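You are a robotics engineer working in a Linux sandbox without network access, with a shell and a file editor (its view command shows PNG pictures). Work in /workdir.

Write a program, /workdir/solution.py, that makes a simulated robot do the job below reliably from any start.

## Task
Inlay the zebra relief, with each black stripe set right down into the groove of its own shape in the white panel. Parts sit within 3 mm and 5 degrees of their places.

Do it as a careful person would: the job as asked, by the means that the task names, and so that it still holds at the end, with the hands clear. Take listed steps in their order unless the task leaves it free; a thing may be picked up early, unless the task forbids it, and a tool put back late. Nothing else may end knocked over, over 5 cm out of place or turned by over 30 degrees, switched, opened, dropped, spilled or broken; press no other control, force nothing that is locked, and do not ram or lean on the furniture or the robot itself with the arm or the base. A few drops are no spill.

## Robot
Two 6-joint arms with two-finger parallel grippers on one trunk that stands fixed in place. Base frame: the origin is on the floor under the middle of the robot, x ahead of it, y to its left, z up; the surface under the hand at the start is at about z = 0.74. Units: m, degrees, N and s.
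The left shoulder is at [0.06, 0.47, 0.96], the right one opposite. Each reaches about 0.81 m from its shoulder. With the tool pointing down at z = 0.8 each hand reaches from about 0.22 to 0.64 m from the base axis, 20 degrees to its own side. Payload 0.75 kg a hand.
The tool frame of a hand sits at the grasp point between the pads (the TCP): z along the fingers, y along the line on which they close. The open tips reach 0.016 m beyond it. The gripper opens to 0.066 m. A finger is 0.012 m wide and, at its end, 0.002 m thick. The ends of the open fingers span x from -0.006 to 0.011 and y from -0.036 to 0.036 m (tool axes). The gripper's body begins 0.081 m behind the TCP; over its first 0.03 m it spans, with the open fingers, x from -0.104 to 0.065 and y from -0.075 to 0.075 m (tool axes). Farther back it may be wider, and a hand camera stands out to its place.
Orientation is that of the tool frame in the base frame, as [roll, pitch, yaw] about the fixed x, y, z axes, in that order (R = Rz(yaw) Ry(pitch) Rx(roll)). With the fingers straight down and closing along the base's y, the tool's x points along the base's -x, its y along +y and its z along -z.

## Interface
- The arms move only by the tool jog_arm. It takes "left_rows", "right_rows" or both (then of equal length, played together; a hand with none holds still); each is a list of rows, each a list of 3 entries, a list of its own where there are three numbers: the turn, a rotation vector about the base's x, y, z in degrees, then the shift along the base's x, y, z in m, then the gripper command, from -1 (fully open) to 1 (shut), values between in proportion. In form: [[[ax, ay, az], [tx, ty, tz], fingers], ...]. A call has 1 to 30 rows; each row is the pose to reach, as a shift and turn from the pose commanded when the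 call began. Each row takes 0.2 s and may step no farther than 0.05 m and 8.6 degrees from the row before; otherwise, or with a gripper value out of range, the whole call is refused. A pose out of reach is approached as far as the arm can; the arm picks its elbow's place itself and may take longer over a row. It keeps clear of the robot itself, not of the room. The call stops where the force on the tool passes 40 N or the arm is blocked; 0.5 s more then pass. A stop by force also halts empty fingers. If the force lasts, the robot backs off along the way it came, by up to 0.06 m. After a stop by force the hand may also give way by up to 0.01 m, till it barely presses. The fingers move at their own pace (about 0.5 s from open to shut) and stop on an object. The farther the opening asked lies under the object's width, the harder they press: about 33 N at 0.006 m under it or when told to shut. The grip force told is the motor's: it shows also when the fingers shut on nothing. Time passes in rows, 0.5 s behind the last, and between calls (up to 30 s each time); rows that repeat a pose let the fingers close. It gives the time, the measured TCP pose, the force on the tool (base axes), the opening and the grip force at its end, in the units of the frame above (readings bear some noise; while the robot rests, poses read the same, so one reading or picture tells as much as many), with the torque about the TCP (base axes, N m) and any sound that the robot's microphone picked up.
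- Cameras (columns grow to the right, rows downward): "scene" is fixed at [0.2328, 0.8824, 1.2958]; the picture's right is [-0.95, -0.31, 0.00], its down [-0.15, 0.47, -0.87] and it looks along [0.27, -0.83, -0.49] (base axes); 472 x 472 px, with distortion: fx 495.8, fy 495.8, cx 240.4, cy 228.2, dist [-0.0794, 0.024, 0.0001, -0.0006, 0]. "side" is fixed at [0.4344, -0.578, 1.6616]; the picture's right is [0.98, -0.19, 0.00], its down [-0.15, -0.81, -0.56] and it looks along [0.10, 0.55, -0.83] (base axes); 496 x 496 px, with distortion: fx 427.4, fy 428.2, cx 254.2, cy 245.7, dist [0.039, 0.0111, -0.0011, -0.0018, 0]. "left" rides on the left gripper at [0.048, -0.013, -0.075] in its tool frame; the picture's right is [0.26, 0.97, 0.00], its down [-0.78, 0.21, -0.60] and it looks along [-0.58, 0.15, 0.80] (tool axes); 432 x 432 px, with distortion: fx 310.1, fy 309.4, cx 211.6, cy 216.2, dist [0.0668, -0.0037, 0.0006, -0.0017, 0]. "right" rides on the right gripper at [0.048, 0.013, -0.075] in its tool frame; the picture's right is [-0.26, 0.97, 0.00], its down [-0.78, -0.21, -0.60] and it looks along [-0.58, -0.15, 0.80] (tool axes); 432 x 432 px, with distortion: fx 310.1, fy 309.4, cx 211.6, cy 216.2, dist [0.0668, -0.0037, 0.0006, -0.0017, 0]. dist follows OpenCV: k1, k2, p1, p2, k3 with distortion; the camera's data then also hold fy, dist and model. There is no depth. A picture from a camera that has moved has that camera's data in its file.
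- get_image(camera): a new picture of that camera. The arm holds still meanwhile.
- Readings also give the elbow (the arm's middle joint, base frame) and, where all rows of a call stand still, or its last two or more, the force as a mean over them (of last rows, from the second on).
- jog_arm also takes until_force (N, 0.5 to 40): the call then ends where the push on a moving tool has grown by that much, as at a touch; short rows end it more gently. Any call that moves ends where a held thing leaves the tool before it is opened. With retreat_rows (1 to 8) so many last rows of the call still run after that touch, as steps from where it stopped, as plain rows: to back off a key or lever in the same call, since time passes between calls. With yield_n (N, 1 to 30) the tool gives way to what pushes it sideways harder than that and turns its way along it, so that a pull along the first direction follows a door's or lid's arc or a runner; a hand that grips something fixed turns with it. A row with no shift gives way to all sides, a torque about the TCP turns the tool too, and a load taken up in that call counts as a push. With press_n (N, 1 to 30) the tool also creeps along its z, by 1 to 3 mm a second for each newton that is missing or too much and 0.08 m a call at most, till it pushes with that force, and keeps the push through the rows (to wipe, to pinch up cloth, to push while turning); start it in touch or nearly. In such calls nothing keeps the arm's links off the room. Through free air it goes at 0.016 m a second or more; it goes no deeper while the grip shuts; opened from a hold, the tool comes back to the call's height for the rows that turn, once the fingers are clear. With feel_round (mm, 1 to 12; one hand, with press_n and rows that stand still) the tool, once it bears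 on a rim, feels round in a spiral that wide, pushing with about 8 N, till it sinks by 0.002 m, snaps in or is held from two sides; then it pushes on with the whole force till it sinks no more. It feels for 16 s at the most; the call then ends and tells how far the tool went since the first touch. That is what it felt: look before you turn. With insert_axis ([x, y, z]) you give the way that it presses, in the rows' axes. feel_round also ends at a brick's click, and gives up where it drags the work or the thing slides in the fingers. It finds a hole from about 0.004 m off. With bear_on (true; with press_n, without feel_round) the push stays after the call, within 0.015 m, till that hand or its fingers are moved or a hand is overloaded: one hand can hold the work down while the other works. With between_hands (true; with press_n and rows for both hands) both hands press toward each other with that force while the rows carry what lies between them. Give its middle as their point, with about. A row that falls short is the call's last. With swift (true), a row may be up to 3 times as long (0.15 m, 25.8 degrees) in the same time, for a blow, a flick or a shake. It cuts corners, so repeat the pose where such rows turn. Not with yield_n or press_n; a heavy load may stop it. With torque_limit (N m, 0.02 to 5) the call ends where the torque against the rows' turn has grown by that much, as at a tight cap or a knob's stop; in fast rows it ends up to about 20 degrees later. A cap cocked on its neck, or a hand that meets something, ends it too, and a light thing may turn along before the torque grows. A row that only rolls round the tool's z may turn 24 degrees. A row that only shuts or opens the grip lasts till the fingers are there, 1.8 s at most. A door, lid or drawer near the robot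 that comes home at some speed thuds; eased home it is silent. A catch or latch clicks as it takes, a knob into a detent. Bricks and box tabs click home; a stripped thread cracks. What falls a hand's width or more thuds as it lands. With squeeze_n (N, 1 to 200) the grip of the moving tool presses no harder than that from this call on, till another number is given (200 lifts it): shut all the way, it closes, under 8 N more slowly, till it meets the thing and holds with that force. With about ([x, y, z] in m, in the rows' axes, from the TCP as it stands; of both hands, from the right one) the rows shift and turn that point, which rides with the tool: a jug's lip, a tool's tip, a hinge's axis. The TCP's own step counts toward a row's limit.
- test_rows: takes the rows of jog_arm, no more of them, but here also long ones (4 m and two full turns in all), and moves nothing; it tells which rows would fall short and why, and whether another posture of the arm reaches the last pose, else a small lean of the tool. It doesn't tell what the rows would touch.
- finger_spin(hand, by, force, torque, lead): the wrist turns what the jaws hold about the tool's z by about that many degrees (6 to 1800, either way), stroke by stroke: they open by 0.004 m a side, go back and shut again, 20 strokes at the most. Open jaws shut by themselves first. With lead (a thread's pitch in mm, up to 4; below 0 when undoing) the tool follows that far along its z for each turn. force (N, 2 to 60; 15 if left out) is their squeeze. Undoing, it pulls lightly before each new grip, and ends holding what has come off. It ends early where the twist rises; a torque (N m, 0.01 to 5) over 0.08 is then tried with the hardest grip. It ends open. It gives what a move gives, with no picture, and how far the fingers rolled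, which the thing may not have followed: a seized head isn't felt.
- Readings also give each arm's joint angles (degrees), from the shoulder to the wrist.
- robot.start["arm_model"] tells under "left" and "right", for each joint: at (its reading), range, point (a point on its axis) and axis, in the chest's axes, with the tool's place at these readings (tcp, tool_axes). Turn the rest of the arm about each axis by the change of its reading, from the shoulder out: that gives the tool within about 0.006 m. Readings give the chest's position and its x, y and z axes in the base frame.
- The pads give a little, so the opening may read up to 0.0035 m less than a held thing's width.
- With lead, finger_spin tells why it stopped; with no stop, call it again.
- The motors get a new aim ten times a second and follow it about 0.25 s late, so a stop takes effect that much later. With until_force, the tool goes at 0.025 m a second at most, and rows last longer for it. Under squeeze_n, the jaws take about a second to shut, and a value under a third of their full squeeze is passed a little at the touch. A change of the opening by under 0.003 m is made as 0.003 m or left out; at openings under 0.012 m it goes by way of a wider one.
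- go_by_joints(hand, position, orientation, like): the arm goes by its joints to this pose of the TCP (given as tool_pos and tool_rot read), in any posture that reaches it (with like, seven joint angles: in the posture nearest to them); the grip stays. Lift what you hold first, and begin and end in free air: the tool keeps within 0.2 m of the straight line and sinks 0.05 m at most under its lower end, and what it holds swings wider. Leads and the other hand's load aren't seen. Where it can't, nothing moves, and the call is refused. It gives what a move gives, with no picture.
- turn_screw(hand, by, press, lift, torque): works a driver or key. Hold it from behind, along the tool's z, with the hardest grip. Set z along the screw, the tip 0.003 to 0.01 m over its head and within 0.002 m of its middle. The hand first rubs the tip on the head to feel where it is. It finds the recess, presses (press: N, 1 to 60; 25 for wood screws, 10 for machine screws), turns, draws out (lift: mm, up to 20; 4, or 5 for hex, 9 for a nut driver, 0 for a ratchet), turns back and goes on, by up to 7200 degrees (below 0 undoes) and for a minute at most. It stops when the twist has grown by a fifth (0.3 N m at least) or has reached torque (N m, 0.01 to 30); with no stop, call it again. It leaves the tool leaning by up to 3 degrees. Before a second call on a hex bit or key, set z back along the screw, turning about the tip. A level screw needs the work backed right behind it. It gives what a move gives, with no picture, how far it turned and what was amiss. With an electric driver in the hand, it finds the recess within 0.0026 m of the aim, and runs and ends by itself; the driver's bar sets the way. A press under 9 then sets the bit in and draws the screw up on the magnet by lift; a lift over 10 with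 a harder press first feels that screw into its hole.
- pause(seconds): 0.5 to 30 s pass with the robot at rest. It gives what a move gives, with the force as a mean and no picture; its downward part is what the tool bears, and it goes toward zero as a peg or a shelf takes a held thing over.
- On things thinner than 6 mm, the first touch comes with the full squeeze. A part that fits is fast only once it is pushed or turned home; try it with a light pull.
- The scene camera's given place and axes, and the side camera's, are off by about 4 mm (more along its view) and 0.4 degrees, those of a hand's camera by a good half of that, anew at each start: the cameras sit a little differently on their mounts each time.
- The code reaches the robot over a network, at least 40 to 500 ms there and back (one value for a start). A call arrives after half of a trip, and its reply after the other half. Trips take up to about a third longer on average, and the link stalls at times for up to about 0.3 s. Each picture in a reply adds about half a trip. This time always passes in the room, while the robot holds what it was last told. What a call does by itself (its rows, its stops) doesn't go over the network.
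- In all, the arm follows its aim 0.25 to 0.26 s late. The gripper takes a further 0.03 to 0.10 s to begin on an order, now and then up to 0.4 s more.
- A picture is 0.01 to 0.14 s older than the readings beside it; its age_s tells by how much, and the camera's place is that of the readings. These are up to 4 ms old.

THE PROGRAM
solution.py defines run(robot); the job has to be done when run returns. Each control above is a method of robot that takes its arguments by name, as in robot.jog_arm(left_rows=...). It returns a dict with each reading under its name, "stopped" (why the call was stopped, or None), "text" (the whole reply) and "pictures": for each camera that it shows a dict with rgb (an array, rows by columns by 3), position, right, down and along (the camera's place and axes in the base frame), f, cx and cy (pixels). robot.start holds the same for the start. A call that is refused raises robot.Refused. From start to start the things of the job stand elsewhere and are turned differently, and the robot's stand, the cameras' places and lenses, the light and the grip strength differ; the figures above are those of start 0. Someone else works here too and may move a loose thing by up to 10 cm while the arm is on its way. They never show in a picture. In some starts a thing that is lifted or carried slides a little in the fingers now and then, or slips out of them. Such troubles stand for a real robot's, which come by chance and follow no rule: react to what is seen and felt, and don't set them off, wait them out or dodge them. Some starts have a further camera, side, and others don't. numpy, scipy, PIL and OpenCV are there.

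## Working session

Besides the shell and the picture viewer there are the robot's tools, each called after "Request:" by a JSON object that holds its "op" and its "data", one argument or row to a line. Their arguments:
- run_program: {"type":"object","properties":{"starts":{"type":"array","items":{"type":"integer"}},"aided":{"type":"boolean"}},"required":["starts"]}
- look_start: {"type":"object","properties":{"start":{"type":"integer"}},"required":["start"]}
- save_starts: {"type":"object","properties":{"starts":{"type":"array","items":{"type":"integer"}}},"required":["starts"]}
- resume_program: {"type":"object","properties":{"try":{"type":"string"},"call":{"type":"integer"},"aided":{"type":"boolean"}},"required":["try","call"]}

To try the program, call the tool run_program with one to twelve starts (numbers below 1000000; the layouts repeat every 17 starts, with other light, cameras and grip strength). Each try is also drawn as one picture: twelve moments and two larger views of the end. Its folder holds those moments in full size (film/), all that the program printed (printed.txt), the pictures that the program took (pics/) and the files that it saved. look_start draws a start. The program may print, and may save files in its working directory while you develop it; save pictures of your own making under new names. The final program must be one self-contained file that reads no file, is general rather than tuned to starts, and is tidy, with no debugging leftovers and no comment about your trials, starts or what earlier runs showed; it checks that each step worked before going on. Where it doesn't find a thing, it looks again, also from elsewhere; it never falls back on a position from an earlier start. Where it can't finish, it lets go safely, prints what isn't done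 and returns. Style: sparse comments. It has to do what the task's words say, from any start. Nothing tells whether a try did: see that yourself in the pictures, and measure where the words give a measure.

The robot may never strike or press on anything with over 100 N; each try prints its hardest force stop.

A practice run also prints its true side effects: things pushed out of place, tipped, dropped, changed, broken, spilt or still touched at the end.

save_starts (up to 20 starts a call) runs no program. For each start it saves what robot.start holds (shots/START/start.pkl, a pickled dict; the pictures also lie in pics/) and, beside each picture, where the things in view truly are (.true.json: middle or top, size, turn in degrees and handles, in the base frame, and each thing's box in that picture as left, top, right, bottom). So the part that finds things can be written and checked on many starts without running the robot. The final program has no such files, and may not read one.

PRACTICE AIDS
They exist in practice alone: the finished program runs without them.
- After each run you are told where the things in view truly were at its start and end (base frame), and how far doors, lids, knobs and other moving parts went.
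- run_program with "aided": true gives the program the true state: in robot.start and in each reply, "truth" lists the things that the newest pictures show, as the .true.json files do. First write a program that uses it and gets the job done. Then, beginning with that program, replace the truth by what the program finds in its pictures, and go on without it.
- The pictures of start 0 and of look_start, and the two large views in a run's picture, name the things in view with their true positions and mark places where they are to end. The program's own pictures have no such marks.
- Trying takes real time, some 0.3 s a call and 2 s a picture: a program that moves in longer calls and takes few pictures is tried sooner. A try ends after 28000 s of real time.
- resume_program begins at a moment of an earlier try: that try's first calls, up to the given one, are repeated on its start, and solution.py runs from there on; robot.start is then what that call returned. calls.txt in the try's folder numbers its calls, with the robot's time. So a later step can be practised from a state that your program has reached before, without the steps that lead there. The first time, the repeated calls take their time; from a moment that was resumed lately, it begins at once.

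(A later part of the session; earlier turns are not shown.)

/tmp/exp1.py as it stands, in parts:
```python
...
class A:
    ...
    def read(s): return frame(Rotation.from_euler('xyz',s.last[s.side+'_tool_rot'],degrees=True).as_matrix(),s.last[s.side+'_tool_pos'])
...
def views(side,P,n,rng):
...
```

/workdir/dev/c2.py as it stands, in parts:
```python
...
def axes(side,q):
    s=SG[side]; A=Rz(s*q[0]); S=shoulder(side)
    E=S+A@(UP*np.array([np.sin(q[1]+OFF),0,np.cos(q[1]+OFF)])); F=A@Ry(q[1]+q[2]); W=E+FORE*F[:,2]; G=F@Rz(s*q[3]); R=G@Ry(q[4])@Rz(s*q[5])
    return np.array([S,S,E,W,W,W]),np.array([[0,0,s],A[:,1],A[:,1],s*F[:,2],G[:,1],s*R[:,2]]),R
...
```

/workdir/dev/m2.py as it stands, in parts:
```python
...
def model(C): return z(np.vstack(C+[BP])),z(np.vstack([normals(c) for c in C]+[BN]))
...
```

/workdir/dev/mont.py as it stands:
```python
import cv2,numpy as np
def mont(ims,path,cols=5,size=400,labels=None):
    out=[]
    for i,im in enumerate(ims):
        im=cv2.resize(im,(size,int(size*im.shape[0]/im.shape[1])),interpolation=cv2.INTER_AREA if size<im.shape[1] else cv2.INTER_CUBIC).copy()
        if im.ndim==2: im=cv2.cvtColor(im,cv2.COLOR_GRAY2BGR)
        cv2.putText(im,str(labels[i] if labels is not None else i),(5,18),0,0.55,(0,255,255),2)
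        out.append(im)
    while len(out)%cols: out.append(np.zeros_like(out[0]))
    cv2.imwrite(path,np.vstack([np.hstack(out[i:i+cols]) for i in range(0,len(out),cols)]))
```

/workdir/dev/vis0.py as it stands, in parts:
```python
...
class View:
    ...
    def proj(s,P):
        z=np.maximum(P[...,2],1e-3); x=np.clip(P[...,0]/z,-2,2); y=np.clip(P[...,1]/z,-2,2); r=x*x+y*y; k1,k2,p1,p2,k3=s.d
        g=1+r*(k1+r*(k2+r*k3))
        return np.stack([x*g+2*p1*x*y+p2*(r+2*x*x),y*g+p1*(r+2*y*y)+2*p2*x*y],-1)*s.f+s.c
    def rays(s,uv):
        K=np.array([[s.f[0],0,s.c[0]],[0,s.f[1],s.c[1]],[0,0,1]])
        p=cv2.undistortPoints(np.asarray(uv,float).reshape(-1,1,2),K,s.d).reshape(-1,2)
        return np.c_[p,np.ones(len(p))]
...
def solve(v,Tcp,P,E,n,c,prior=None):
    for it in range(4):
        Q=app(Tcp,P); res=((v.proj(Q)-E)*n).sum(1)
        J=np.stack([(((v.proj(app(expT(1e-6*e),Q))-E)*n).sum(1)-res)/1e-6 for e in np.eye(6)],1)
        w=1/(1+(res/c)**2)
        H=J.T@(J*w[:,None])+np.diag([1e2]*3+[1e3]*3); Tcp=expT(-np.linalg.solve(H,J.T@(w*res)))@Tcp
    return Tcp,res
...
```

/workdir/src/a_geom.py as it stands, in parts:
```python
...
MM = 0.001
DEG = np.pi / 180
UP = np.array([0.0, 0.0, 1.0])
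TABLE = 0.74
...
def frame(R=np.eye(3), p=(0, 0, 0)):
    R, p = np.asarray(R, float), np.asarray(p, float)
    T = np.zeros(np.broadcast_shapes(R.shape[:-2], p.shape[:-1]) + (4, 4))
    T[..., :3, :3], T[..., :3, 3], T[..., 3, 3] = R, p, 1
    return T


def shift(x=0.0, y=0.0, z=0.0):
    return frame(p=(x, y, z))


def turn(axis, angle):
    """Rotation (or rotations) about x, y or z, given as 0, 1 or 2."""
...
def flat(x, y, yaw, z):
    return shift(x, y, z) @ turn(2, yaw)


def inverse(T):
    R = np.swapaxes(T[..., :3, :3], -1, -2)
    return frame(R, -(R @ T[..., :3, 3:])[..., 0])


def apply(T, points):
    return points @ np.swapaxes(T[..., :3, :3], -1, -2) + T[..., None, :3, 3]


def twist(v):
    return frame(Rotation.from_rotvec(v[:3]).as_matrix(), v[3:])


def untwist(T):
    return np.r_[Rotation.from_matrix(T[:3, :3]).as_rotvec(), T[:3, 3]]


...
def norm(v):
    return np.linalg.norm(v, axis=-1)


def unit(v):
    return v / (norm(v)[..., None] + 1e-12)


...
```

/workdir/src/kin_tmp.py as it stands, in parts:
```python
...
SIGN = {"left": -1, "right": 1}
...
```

```bash
cd /workdir; python - <<'E'
import sys; sys.path.insert(0,'dev')
import pickle,cv2,numpy as np
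from mont import mont
M=pickle.load(open('runs/003_start7/log.pkl','rb'))
G=[l for l in M if l[0]=='g']
print(len(G),[l[1] for l in G],[type(x) for x in G[0]], G[0][3].keys() if len(G[0])>3 else '')
print([l[3]['right_gripper_width'] for l in G],[l[3]['left_gripper_width'] for l in G])
def br(im): return (255*(im/255.)**0.45).astype(np.uint8)
ims=[br(G[i][2]['pictures'][G[i][1]]['rgb'][:,:,::-1]) for i in (0,2,4,7)]
out=[]
for im in ims:
    im=cv2.resize(im,None,fx=2,fy=2,interpolation=cv2.INTER_CUBIC)
    for k in range(0,432,50):
        cv2.putText(im,str(k),(2*k,12),0,.4,(0,255,255)); cv2.putText(im,str(k),(0,2*k+4),0,.4,(0,255,255))
    out.append(im)
cv2.imwrite('view/t.png',np.vstack([np.hstack(out[:2]),np.hstack(out[2:])]))
E
```

```text
16 ['left', 'left', 'left', 'left', 'left', 'left', 'left', 'left', 'right', 'right', 'right', 'right', 'right', 'right', 'right', 'right'] [<class 'str'>, <class 'str'>, <class 'dict'>, <class 'dict'>] dict_keys(['stopped', 'text', 'time_s', 'left_tool_pos', 'left_tool_rot', 'left_wrist_force', 'left_mean force', 'left_wrist_torque', 'left_gripper_width', 'left_gripper_force', 'left_joint angles', 'left_elbow', 'right_tool_pos', 'right_tool_rot', 'right_wrist_force', 'right_mean force', 'right_wrist_torque', 'right_gripper_width', 'right_gripper_force', 'right_joint angles', 'right_elbow', "left joints allow a turn about the tool's z of", 'chest position', 'chest axes', 'truth', 'pictures'])
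[0.0659, 0.0659, 0.0659, 0.0659, 0.0659, 0.0659, 0.0659, 0.0659, 0.0659, 0.05, 0.033, 0.0231, 0.017, 0.013, 0.0101, 0.0] [0.0659, 0.05, 0.033, 0.0231, 0.016, 0.013, 0.0101, 0.0, 0.0659, 0.0659, 0.0659, 0.0659, 0.0659, 0.0659, 0.0659, 0.0659]
```

View /workdir/view/t.png

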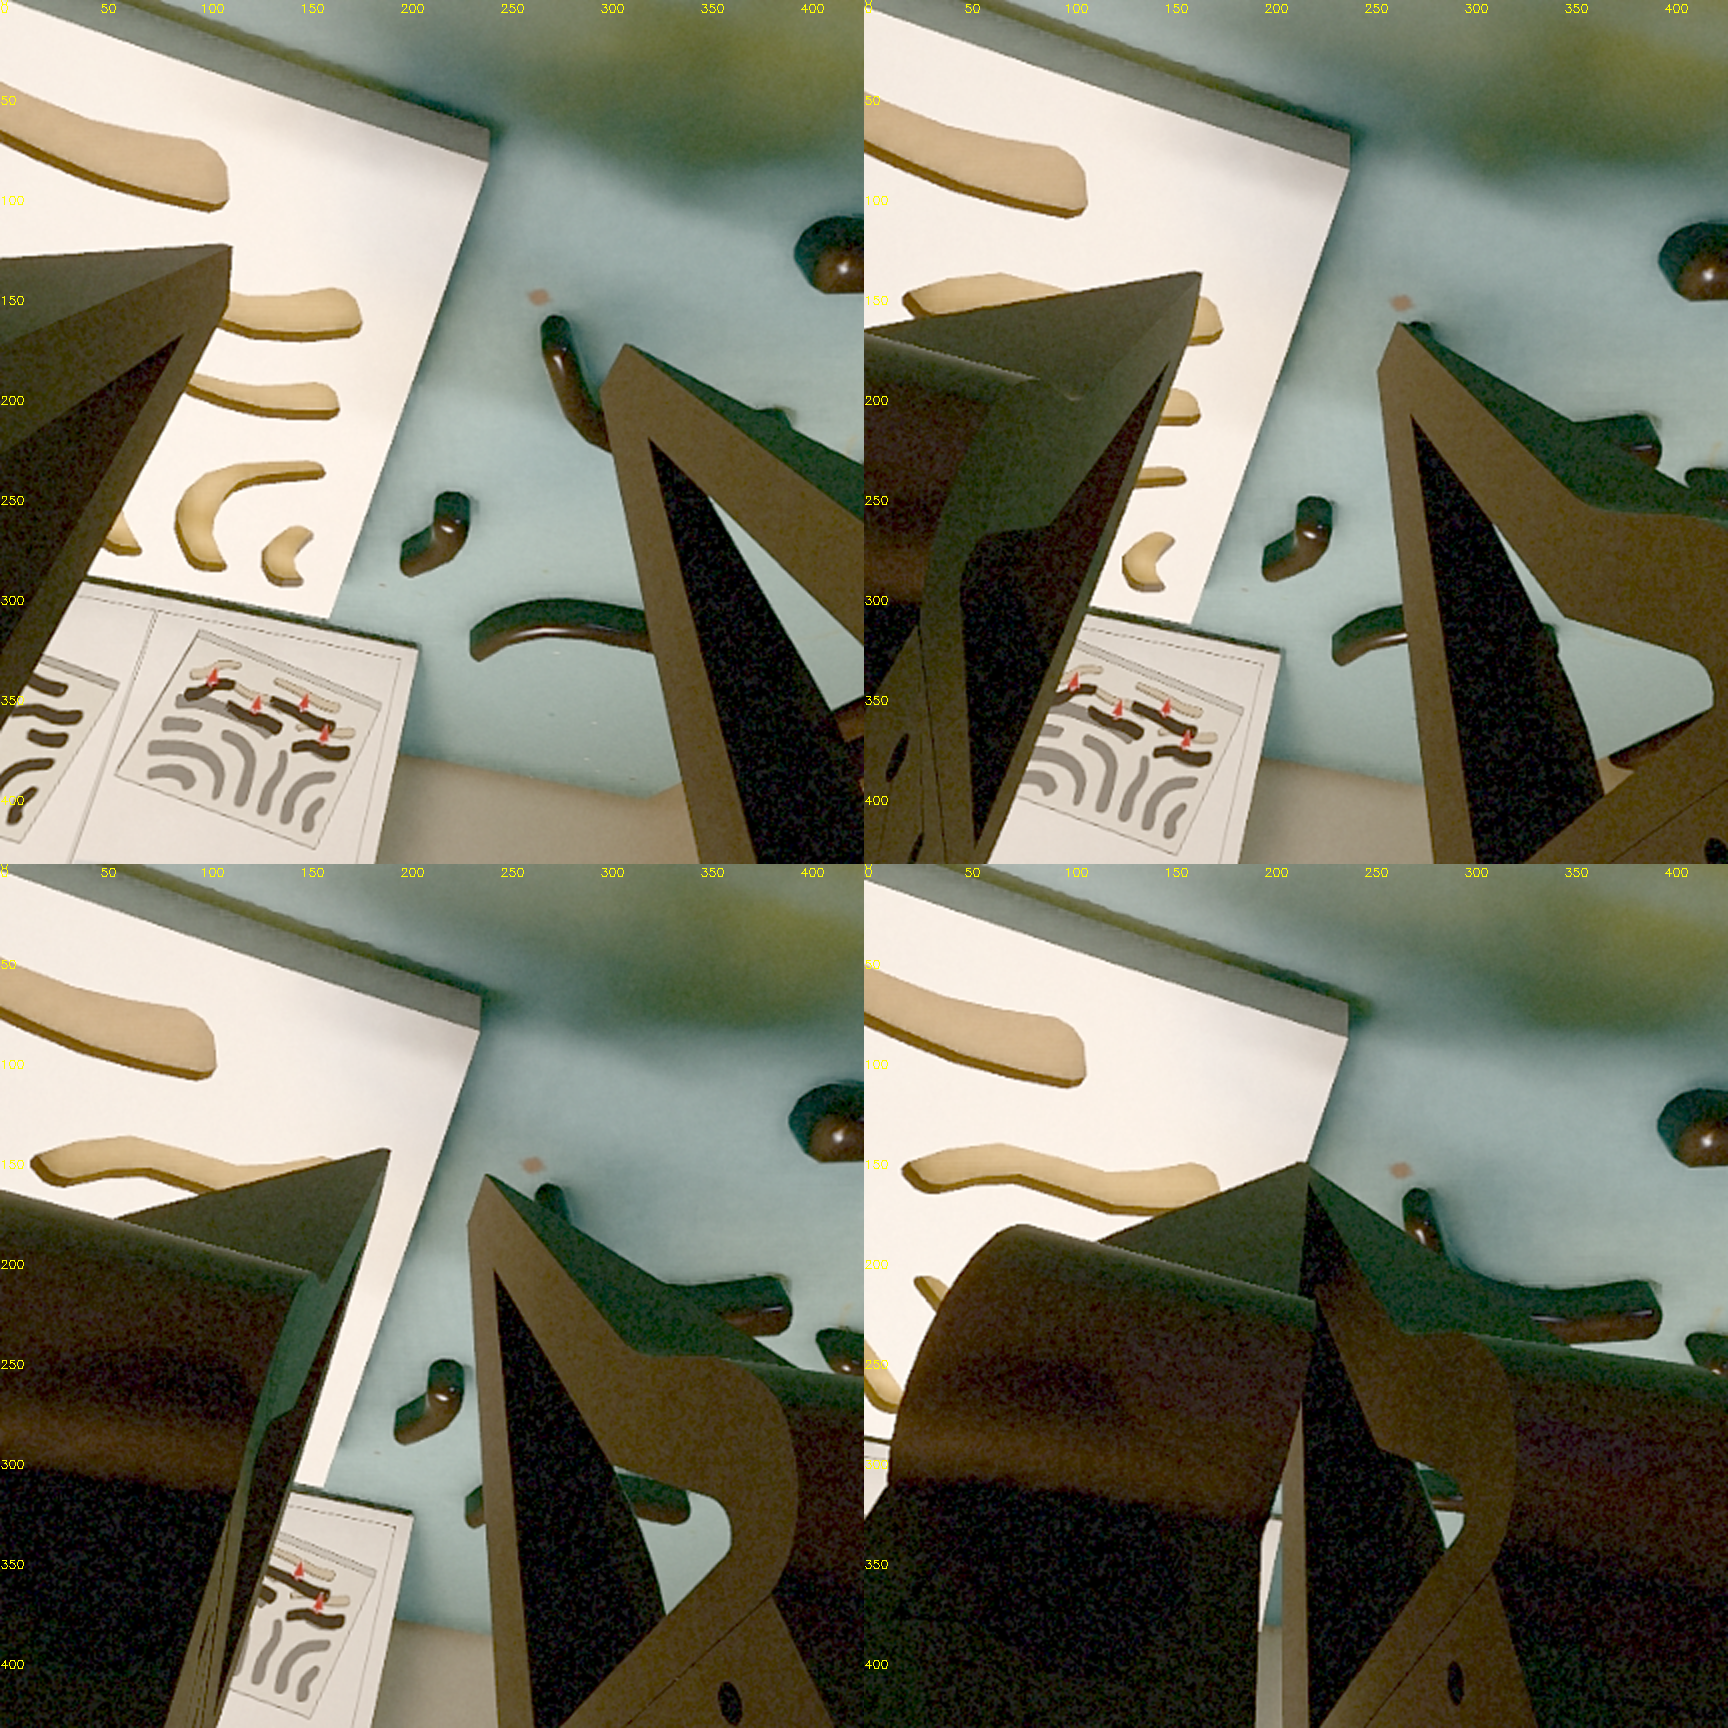

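```bash
cd /workdir; cat > dev/f1.py <<'E'
import sys; sys.path.insert(0,'dev')
from vis0 import *
from scipy.optimize import least_squares
np.set_printoptions(suppress=True,precision=1)
M=pickle.load(open('runs/003_start7/log.pkl','rb')); G=[l for l in M if l[0]=='g']
v=View(G[0][2]['pictures']['left'])
R=np.array([[.256,.967,0],[-.776,.205,-.596],[-.576,.153,.803]]).T; u,_,vt=np.linalg.svd(R); R=u@vt; p0=np.array([47.7,-12.7,-75.1])
obs=[(-33,(112,123)),(-16.5,(164,136.5)),(-8,(189,143)),(0,(213,149)),(33,(307,172)),(16.5,(261,161)),(8,(237,155.5))]
def f(x): return np.concatenate([v.proj((np.array([x[0],y+x[1],x[2]])-p0)@R/1000)-uv for y,uv in obs])
s=least_squares(f,[10,0,16]); print(s.x,s.fun)
dy=s.x[1]
def bp(uv,y):
    d=v.rays([uv])[0]@R.T; return p0+d*(y+dy-p0[1])/d[1]
for y,pts in [(33,[(307,172),(294,194),(350,432),(432,275)]),(16.5,[(261,161),(251,185),(280,432),(352,251),(430,262)]),(8,[(237,155.5),(228,179),(246,432),(310,244),(340,246),(365,252),(385,275),(393,310),(390,345),(380,367),(415,432)]),(-33,[(112,123),(110,153),(0,364)])]:
    print(y,[bp(p,y)[[0,2]] for p in pts])
lines=[(-33,(106,122),(0,129)),(-16.5,(161,136),(0,163)),(-8,(186,142),(60,176)),(0,(210,149),(110,188)),(16.5,(264,161),(408,255)),(8,(240,156),(392,251)),(33,(311,173),(432,233))]
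def g(x):
    r=[]
    for y,a,b in lines:
        sg=np.sign(y-1e-9); ra,rb=v.rays([a,b])@R.T; n=np.cross(ra,rb); n/=np.linalg.norm(n)
        r+=[n@(np.array([x[0],y+dy+sg*x[1],s.x[2]])-p0),n@(np.array([x[2],y+dy+sg*x[3],-40])-p0)]
    return r
t=least_squares(g,[10,2,20,20]); print(t.x,t.fun)
k=bp((340,246),8); 
for uv in [(75,180),(45,205),(15,260),(8,305)]:
    print([ (y,bp(uv,y)[[0,2]]) for y in (-18,-21,-24,-27)])
E
python dev/f1.py
```

```text
[ 6.  -0.9 20.4] [-1.   0.2  0.   0.2  1.   0.3  0.8  0.2 -0.7 -0.2 -0.  -0.2 -0.  -0.6]
33 [array([ 6.3, 19.8]), array([-3.8, 21.1]), array([-14.9, -49.5]), array([ 19.4, -38.9])]
16.5 [array([ 6. , 20.3]), array([-4. , 20.8]), array([-11.7, -52.4]), array([ 22.2, -40.8]), array([ 30.5, -51. ])]
8 [array([ 6., 20.]), array([-4.2, 21.6]), array([ -6. , -55.1]), array([ 24.2, -43.9]), array([ 28.7, -49.1]), array([ 31.2, -52.6]), array([ 31.8, -56.1]), array([ 30.6, -58.9]), array([ 28.6, -60.8]), array([ 26.6, -61.5]), array([ 27. , -66.1])]
-33 [array([ 5.6, 21.7]), array([-5. , 21.8]), array([-12.8, -45.9])]
[ 6.2  0.9 19.6 23.8] [-0.   0.4  0.1 -0.2 -0.2 -0.2  0.1 -0.3  0.1 -1.6 -0.2  0.4  0.   1. ]
[(-18, array([ 35. , -56.5])), (-21, array([ 28.8, -47.5])), (-24, array([ 22.6, -38.5])), (-27, array([ 16.4, -29.5]))]
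[(-18, array([ 36.1, -61.1])), (-21, array([ 30.4, -54.3])), (-24, array([ 24.8, -47.5])), (-27, array([ 19.1, -40.6]))]
[(-18, array([ 35.2, -64.3])), (-21, array([ 29.1, -59.1])), (-24, array([ 23. , -53.9])), (-27, array([ 16.9, -48.7]))]
[(-18, array([ 33.1, -65.3])), (-21, array([ 26. , -60.6])), (-24, array([ 18.9, -55.8])), (-27, array([ 11.8, -51.1]))]
```

```bash
cd /workdir; { echo; echo; echo "# ---------------------------------------------------------------- the kit"; echo; echo "# Centre lines of the grooves (x, y in mm from the middle of the panel's top), wide end first."; cat src/lines.txt; cat <<'E'
PANEL_HALF = np.array([0.115, 0.150])
PANEL_TOP = TABLE + 0.022


def ribs(index):
    """Middles, cross directions and half widths of the sections along a groove, its rounded ends included."""
    line = np.reshape(CENTRE_LINES[index], (-1, 2)) * MM
    along = unit(np.gradient(line, axis=0))
    middle = np.vstack([line[0] - np.outer([5.68, 3.64], along[0]) * MM, line,
                        line[-1] + np.outer([3.01, 4.73], along[-1]) * MM])
    across = np.pad(along, ((2, 2), (0, 0)), "edge")[:, ::-1] * [-1, 1]
    return middle, across, np.r_[3.87, 7.04, np.linspace(8.75, 5.68, len(line)), 4.51, 2.42] * MM


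def along_ring(corners, step):
    """Points along a counter-clockwise polygon, with their outward normals."""
    points, normals = [], []
    for a, b in zip(corners, np.roll(corners, -1, 0)):
        n = max(1, round(norm(b - a) / step))
        points.append(a + np.outer((np.arange(n) + 0.5) / n, b - a))
        normals.append(np.tile(unit(b - a)[::-1] * [1, -1], (n, 1)))
    return np.vstack(points), np.vstack(normals)


def lifted(points, z=0.0):
    return np.c_[points, np.full(len(points), z)]


def groove(index):
    middle, across, half = ribs(index)
    return np.vstack([middle - half[:, None] * across, (middle + half[:, None] * across)[::-1]])


GROOVES = [groove(i) for i in range(len(CENTRE_LINES))]
BORDER = PANEL_HALF * [[1, 1], [-1, 1], [-1, -1], [1, -1]]


class Panel:
    """The edges of the panel's white top; their normals point to the white."""
    channel = 2

    def __init__(self):
        rings = [along_ring(g, 2.5 * MM) for g in GROOVES] + [along_ring(BORDER[::-1], 4 * MM)]
        self.points, self.normals = (lifted(np.vstack(part)) for part in zip(*rings))

    def outline(self, view, pose):
        return self.points, np.cross(UP, self.normals), self.normals


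PANEL = Panel()

FINGER = np.array([[7.3, 0, 16], [-2.7, 0, 16], [7.3, 1, 16], [-2.7, 1, 16], [25.5, 0, -48.3], [-12, 0, -55],
                   [22.5, 26.5, -52], [-12, 26.5, -55]]) * MM
KNUCKLE = np.array([[x, y, z] for y in (0, 21)
                    for x, z in ((25, -48), (30, -53.5), (33, -58), (32, -63), (28, -69), (0, -69), (0, -48))]) * MM


def fingers(opening, parts=(FINGER, KNUCKLE)):
    return [(part + [0, opening / 2, 0]) * [1, side, 1] for side in (1, -1) for part in parts]
E
} > src/b_kit.py
cat > src/c_vision.py <<'E'


# ---------------------------------------------------------------- vision

def sample(image, uv):
    return ndimage.map_coordinates(image, [uv[..., 1], uv[..., 0]], order=1, mode="nearest")


def camera_pose(picture):
    u, _, vt = np.linalg.svd(np.column_stack([picture["right"], picture["down"], picture["along"]]))
    return frame(u @ vt, picture["position"])


class View:
    def __init__(self, picture):
        self.rgb = np.asarray(picture["rgb"], np.float32)
        self.focal = np.array([picture["f"], picture.get("fy", picture["f"])])
        self.centre = np.array([picture["cx"], picture["cy"]])
        self.dist = np.array(picture.get("dist", np.zeros(5)), float)
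        self.pose = camera_pose(picture)
        self.hand = np.zeros(self.rgb.shape[:2], bool)

    def pixels(self, local):
        depth = np.maximum(local[..., 2], 2 * MM)
        x, y = local[..., 0] / depth, local[..., 1] / depth
        r = np.minimum(x * x + y * y, 1.5)
        k1, k2, p1, p2, k3 = self.dist
        gain = 1 + r * (k1 + r * (k2 + r * k3))
        xy = np.clip(x * y, -1, 1)
        uv = np.stack([x * gain + 2 * p1 * xy + p2 * (r + 2 * np.minimum(x * x, r)),
                       y * gain + 2 * p2 * xy + p1 * (r + 2 * np.minimum(y * y, r))], -1)
        return np.clip(uv * self.focal + self.centre, -2e4, 2e4)

    def project(self, points):
        return self.pixels((points - self.pose[:3, 3]) @ self.pose[:3, :3])

    def inside(self, uv, margin=0):
        return ((uv >= margin) & (uv <= np.array(self.hand.shape[::-1]) - 1 - margin)).all(-1)

    def at(self, mask, uv):
        """The mask's values at these pixels; true beyond the picture."""
        ij = np.clip(np.round(uv).astype(int), 0, np.array(mask.shape[::-1]) - 1)
        return mask[ij[..., 1], ij[..., 0]] | ~self.inside(uv, 1)

    def draw(self, solids, grow=0):
        """The pixels covered by convex solids, each given by its corners."""
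        mask = np.zeros(self.hand.shape, np.uint8)
        for corners in solids:
            hull = cv2.convexHull(np.round(self.project(corners) * 8).astype(np.int32))
            cv2.fillConvexPoly(mask, hull, 1, shift=3)
        if grow:
            mask = cv2.dilate(mask, cv2.getStructuringElement(cv2.MORPH_ELLIPSE, (2 * grow + 1, 2 * grow + 1)))
        return mask > 0

    def edges(self, channel, uv, normal, reach):
        """How far along each normal the best step from dark to light lies, and whether there is one."""
        steps = np.arange(-np.ceil(reach) - 2, np.ceil(reach) + 2.1, 0.5)
        line = sample(self.rgb[..., channel], uv[:, None] + steps[:, None] * normal[:, None])
        rise, light = line[:, 4:] - line[:, :-4], line[:, 5:-1]
        peak = rise[:, 1:-1]
        good = (peak >= rise[:, 2:]) & (peak > rise[:, :-2]) & (peak > 4 + 0.15 * light)
        steps = steps[3:-3]
        score = good * peak / (light + 25) * np.exp(-0.5 * (steps / reach) ** 2)
        rows, best = np.arange(len(uv)), score.argmax(1)
        a, b, c = (rise[rows, best + i] for i in range(3))
        return steps[best] + 0.25 * (a - c) / np.minimum(a - 2 * b + c, -1e-6) + EDGE_BIAS, good[rows, best]


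EDGE_BIAS = 0.2


class Fit:
    """The pose of a model whose outline lies on the edges in the views.

    `spread` tells how far it may stray from `guess`: turns about and shifts along its own axes.
    """

    def __init__(self, model, views, guess, spread, reaches, hidden=None, start=None):
        self.pose = guess if start is None else start
        hidden = hidden or [view.hand for view in views]
        prior = np.diag(1 / np.square(spread))
        for reach in reaches:
            parts = [self.measure(model, view, mask, reach) for view, mask in zip(views, hidden)]
            slope, offset, found, width = (np.concatenate(part) for part in zip(*parts))
            strayed, step = untwist(inverse(guess) @ self.pose), np.zeros(6)
            for _ in range(4):
                weight = found / (1 + ((offset - slope @ step) / width) ** 2) ** 2 / (2 * width) ** 2
                self.information = slope.T @ (slope * weight[:, None]) + prior
                step = np.linalg.solve(self.information, slope.T @ (weight * offset) - prior @ strayed)
            self.pose = self.pose @ twist(step)
        self.misses = np.where(found, np.abs(offset - slope @ step), np.inf)
        self.count = int((self.misses < 1).sum())
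        self.share = self.count / max(len(found), 1)

    def measure(self, model, view, hidden, reach):
        points, tangents, outward = model.outline(view, self.pose)
        to_camera = inverse(view.pose) @ self.pose
        local = apply(to_camera, points)
        uv = view.pixels(local)
        slopes = np.stack([view.pixels(local + 1e-5 * axis) - uv for axis in to_camera[:3, :3].T], -1) / 1e-5
        normal = unit(np.einsum("nij,nj->ni", slopes, tangents))[:, ::-1] * [1, -1]
        gradient = np.einsum("ni,nij->nj", normal, slopes)
        facing = np.sign((gradient * outward).sum(1))[:, None]
        normal, gradient = normal * facing, gradient * facing
        usable = view.inside(uv, 3) & ~view.at(hidden, uv + 2.5 * normal) & ~view.at(view.hand, uv)
        points, uv, normal, gradient = points[usable], uv[usable], normal[usable], gradient[usable]
        pixels = np.clip(reach * view.focal[0] / np.median(local[usable, 2]), 2, 30) if usable.any() else 2
        offset, found = view.edges(model.channel, uv, normal, pixels)
        return np.c_[np.cross(points, gradient), gradient], offset, found, np.full(len(uv), pixels / 3)


def spread(tilt, yaw, slide, rise):
    return np.array([tilt * DEG, tilt * DEG, yaw * DEG, slide * MM, slide * MM, rise * MM])


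def grid(x, y, z):
    return np.stack(np.broadcast_arrays(x[:, None], y[None], z), -1)


def relief(image, valid):
    blur = lambda a: cv2.GaussianBlur(a.astype(np.float32), (0, 0), 2.5)
    return (np.clip(image - blur(image * valid) / (blur(valid) + 1e-6), -0.3, 0.3) * valid).astype(np.float32)


def panel_guesses(view, yaws, cell=4 * MM):
    """Likely poses of the panel, by matching its pattern against the picture seen from above."""
    xs, ys = np.arange(0.1, 0.9, cell), np.arange(-0.5, 0.6, cell)
    uv = view.project(grid(xs, ys, PANEL_TOP))
    valid = ~view.at(view.hand, uv)
    seen = relief(np.log(sample(view.rgb[..., 2], uv) + 10), valid)
    half = int(norm(PANEL_HALF) / cell) + 3
    found = []
    for yaw in yaws:
        pattern = np.zeros((2 * half + 1,) * 2, np.uint8)
        for rings, value in (([BORDER], 255), (GROOVES, 0)):
            rings = [(ring @ turn(2, yaw)[:2, :2].T / cell + half)[:, ::-1] * 16 for ring in rings]
            cv2.fillPoly(pattern, [np.round(ring).astype(np.int32) for ring in rings], value, cv2.LINE_AA, 4)
        pattern = relief(pattern / 300, np.ones(pattern.shape))
        match = cv2.filter2D(seen, -1, pattern, borderType=cv2.BORDER_CONSTANT)
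        i, j = np.unravel_index(match.argmax(), match.shape)
        found.append((match[i, j], flat(xs[i], ys[j], yaw, PANEL_TOP)))
    return [pose for _, pose in sorted(found, key=lambda f: -f[0])[:4]]


def track_panel(view, guess, hidden=None, rough=False):
    reaches = np.array([9, 9, 7, 7, 5, 5, 3, 2, 1, 0.6] if rough else [4, 3, 2, 1, 0.6]) * MM
    fit = Fit(PANEL, [view], guess, spread(4, 5, 20, 10), reaches, None if hidden is None else [hidden])
    fit.good = fit.count > 60 and fit.share > 0.55
    return fit
E
cat > dev/k1.py <<'E'
import sys,time,pickle; sys.path.insert(0,'dev')
exec(''.join(open('src/'+f).read() for f in ('a_geom.py','b_kit.py','c_vision.py','kin_tmp.py')))
from mont import mont
def mount(side):
    s=SIGN[side]; R=np.array([[-.256*s,.967,0],[-.776,-.205*s,-.596],[-.576,-.153*s,.803]]).T; u,_,v=np.linalg.svd(R)
    return frame(u@v,[.0477,.0127*s,-.0751])
if __name__=='__main__':
  out={}
  for run in sys.argv[1:]:
    P,log=pickle.load(open(f'runs/{run}/log.pkl','rb')); P=shift(*P); ims=[]
    for l in log:
        if l['kind']!='pic': continue
        v=View(l['pic']); side=l['side']; tool=v.pose@inverse(mount(side))
        v.hand=v.draw([apply(tool,f) for f in fingers(0.066)],12)
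        t=time.time(); G=panel_guesses(v,np.arange(-12,13,3)*DEG); t1=time.time()-t
        F=[track_panel(v,g,rough=True) for g in G]; f=max(F,key=lambda f:f.count)
        print(side[0],[x.count for x in F],'%.2f %.2f'%(f.share,np.median(f.misses)),(untwist(inverse(P)@f.pose)/([DEG]*3+[MM]*3)).round(1),'%.2f %.2f'%(t1,time.time()-t)) if not f.good or min(x.count for x in F[:2])<f.count*.8 else 0
        if f.good: out.setdefault((run,side),[]).append(dict(read=tool,cam=inverse(f.pose)@v.pose,fit=(f.count,f.share,np.median(f.misses)),info=f.information,reply=l['reply'],P=P))
        im=l['pic']['rgb'][:,:,::-1].copy(); im[v.hand]//=2; im[v.hand,2]+=40
        for u in v.project(apply(f.pose,PANEL.points)): cv2.circle(im,tuple(u.astype(int)),1,(0,255,0) if f.good else (0,0,255),-1)
        ims.append(im)
    mont(ims[::3],'view/t.png',6,288)
  pickle.dump(out,open('dev/k1.pkl','wb')); print({k:len(v) for k,v in out.items()})
E
time python dev/k1.py 008_start7 008_start3
```

```text
l [269, 272, 291, 323] 0.24 inf [  -1.4    2.9    1.8  -18.6 -184.    -0.4] 0.03 0.14
l [224, 204, 297, 315] 0.28 inf [  3.4   2.  -11.  -21.3  69.6  -7.3] 0.04 0.14
l [290, 240, 290, 321] 0.24 inf [   1.1   -1.2    2.3   11.5 -251.5    2.9] 0.03 0.13
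l [244, 226, 236, 281] 0.24 inf [ -2.3   3.7 -12.2 -37.8  57.9  -7.6] 0.03 0.13
l [307, 1360, 347, 351] 1.00 0.08 [  2.3  -1.   -0.8  -0.2   1.6 -13. ] 0.03 0.15
l [210, 188, 176, 315] 0.23 inf [   1.4    0.7   -2.9  223.  -110.4    2.5] 0.03 0.13
l [991, 347, 991, 377] 0.99 0.10 [ 0.5 -2.3 -0.4  4.8 -4.5  4.4] 0.04 0.15
r [384, 373, 388, 398] 0.36 1.80 [ -0.1  -1.8  10.2  50.2 -34.3   7.8] 0.03 0.14
r [207, 193, 178, 149] 0.16 inf [ -0.8  -2.8  -1.9 -53.2  62.1   4. ] 0.03 0.14
r [335, 339, 328, 180] 0.42 1.88 [-3.  -0.2 -5.5 -1.6 -3.3 20.9] 0.03 0.12
r [369, 373, 261, 250] 0.33 inf [-3.1 -0.7 -0.6  6.3 -1.8 13.5] 0.03 0.15
r [941, 246, 180, 197] 1.00 0.11 [ 0.7 -2.7 -2.4  3.1 -2.4 14.7] 0.03 0.13
r [343, 1053, 216, 190] 1.00 0.09 [ 1.9 -2.9 -1.6  0.8  6.3 16.9] 0.03 0.13
r [260, 229, 338, 261] 0.29 2.49 [  0.6  -2.5   9.7  49.1 -32.4  10.6] 0.03 0.13
r [257, 970, 249, 970] 1.00 0.10 [-0.  -2.7 -2.5  4.1 -3.9 12.4] 0.03 0.14
r [909, 261, 909, 271] 1.00 0.11 [ 1.  -2.7 -2.1  1.   2.8 13.7] 0.04 0.15
r [220, 241, 258, 254] 0.20 inf [ 3.  -2.   8.  64.   6.6  1.1] 0.04 0.15
r [243, 181, 194, 238] 0.26 inf [ -0.1  -1.4   7.    6.9 -13.1   3.5] 0.03 0.13
r [236, 750, 750, 328] 1.00 0.10 [ 2.8 -2.8 -0.5 -5.  18.3 16.3] 0.03 0.12
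r [293, 663, 194, 663] 1.00 0.13 [ 3.  -2.6 -0.8 -6.8 15.9 17.1] 0.03 0.12
{('008_start7', 'left'): 40, ('008_start7', 'right'): 38, ('008_start3', 'left'): 45, ('008_start3', 'right'): 45}
real	0m27.355s
user	0m26.578s
sys	0m0.421s
```

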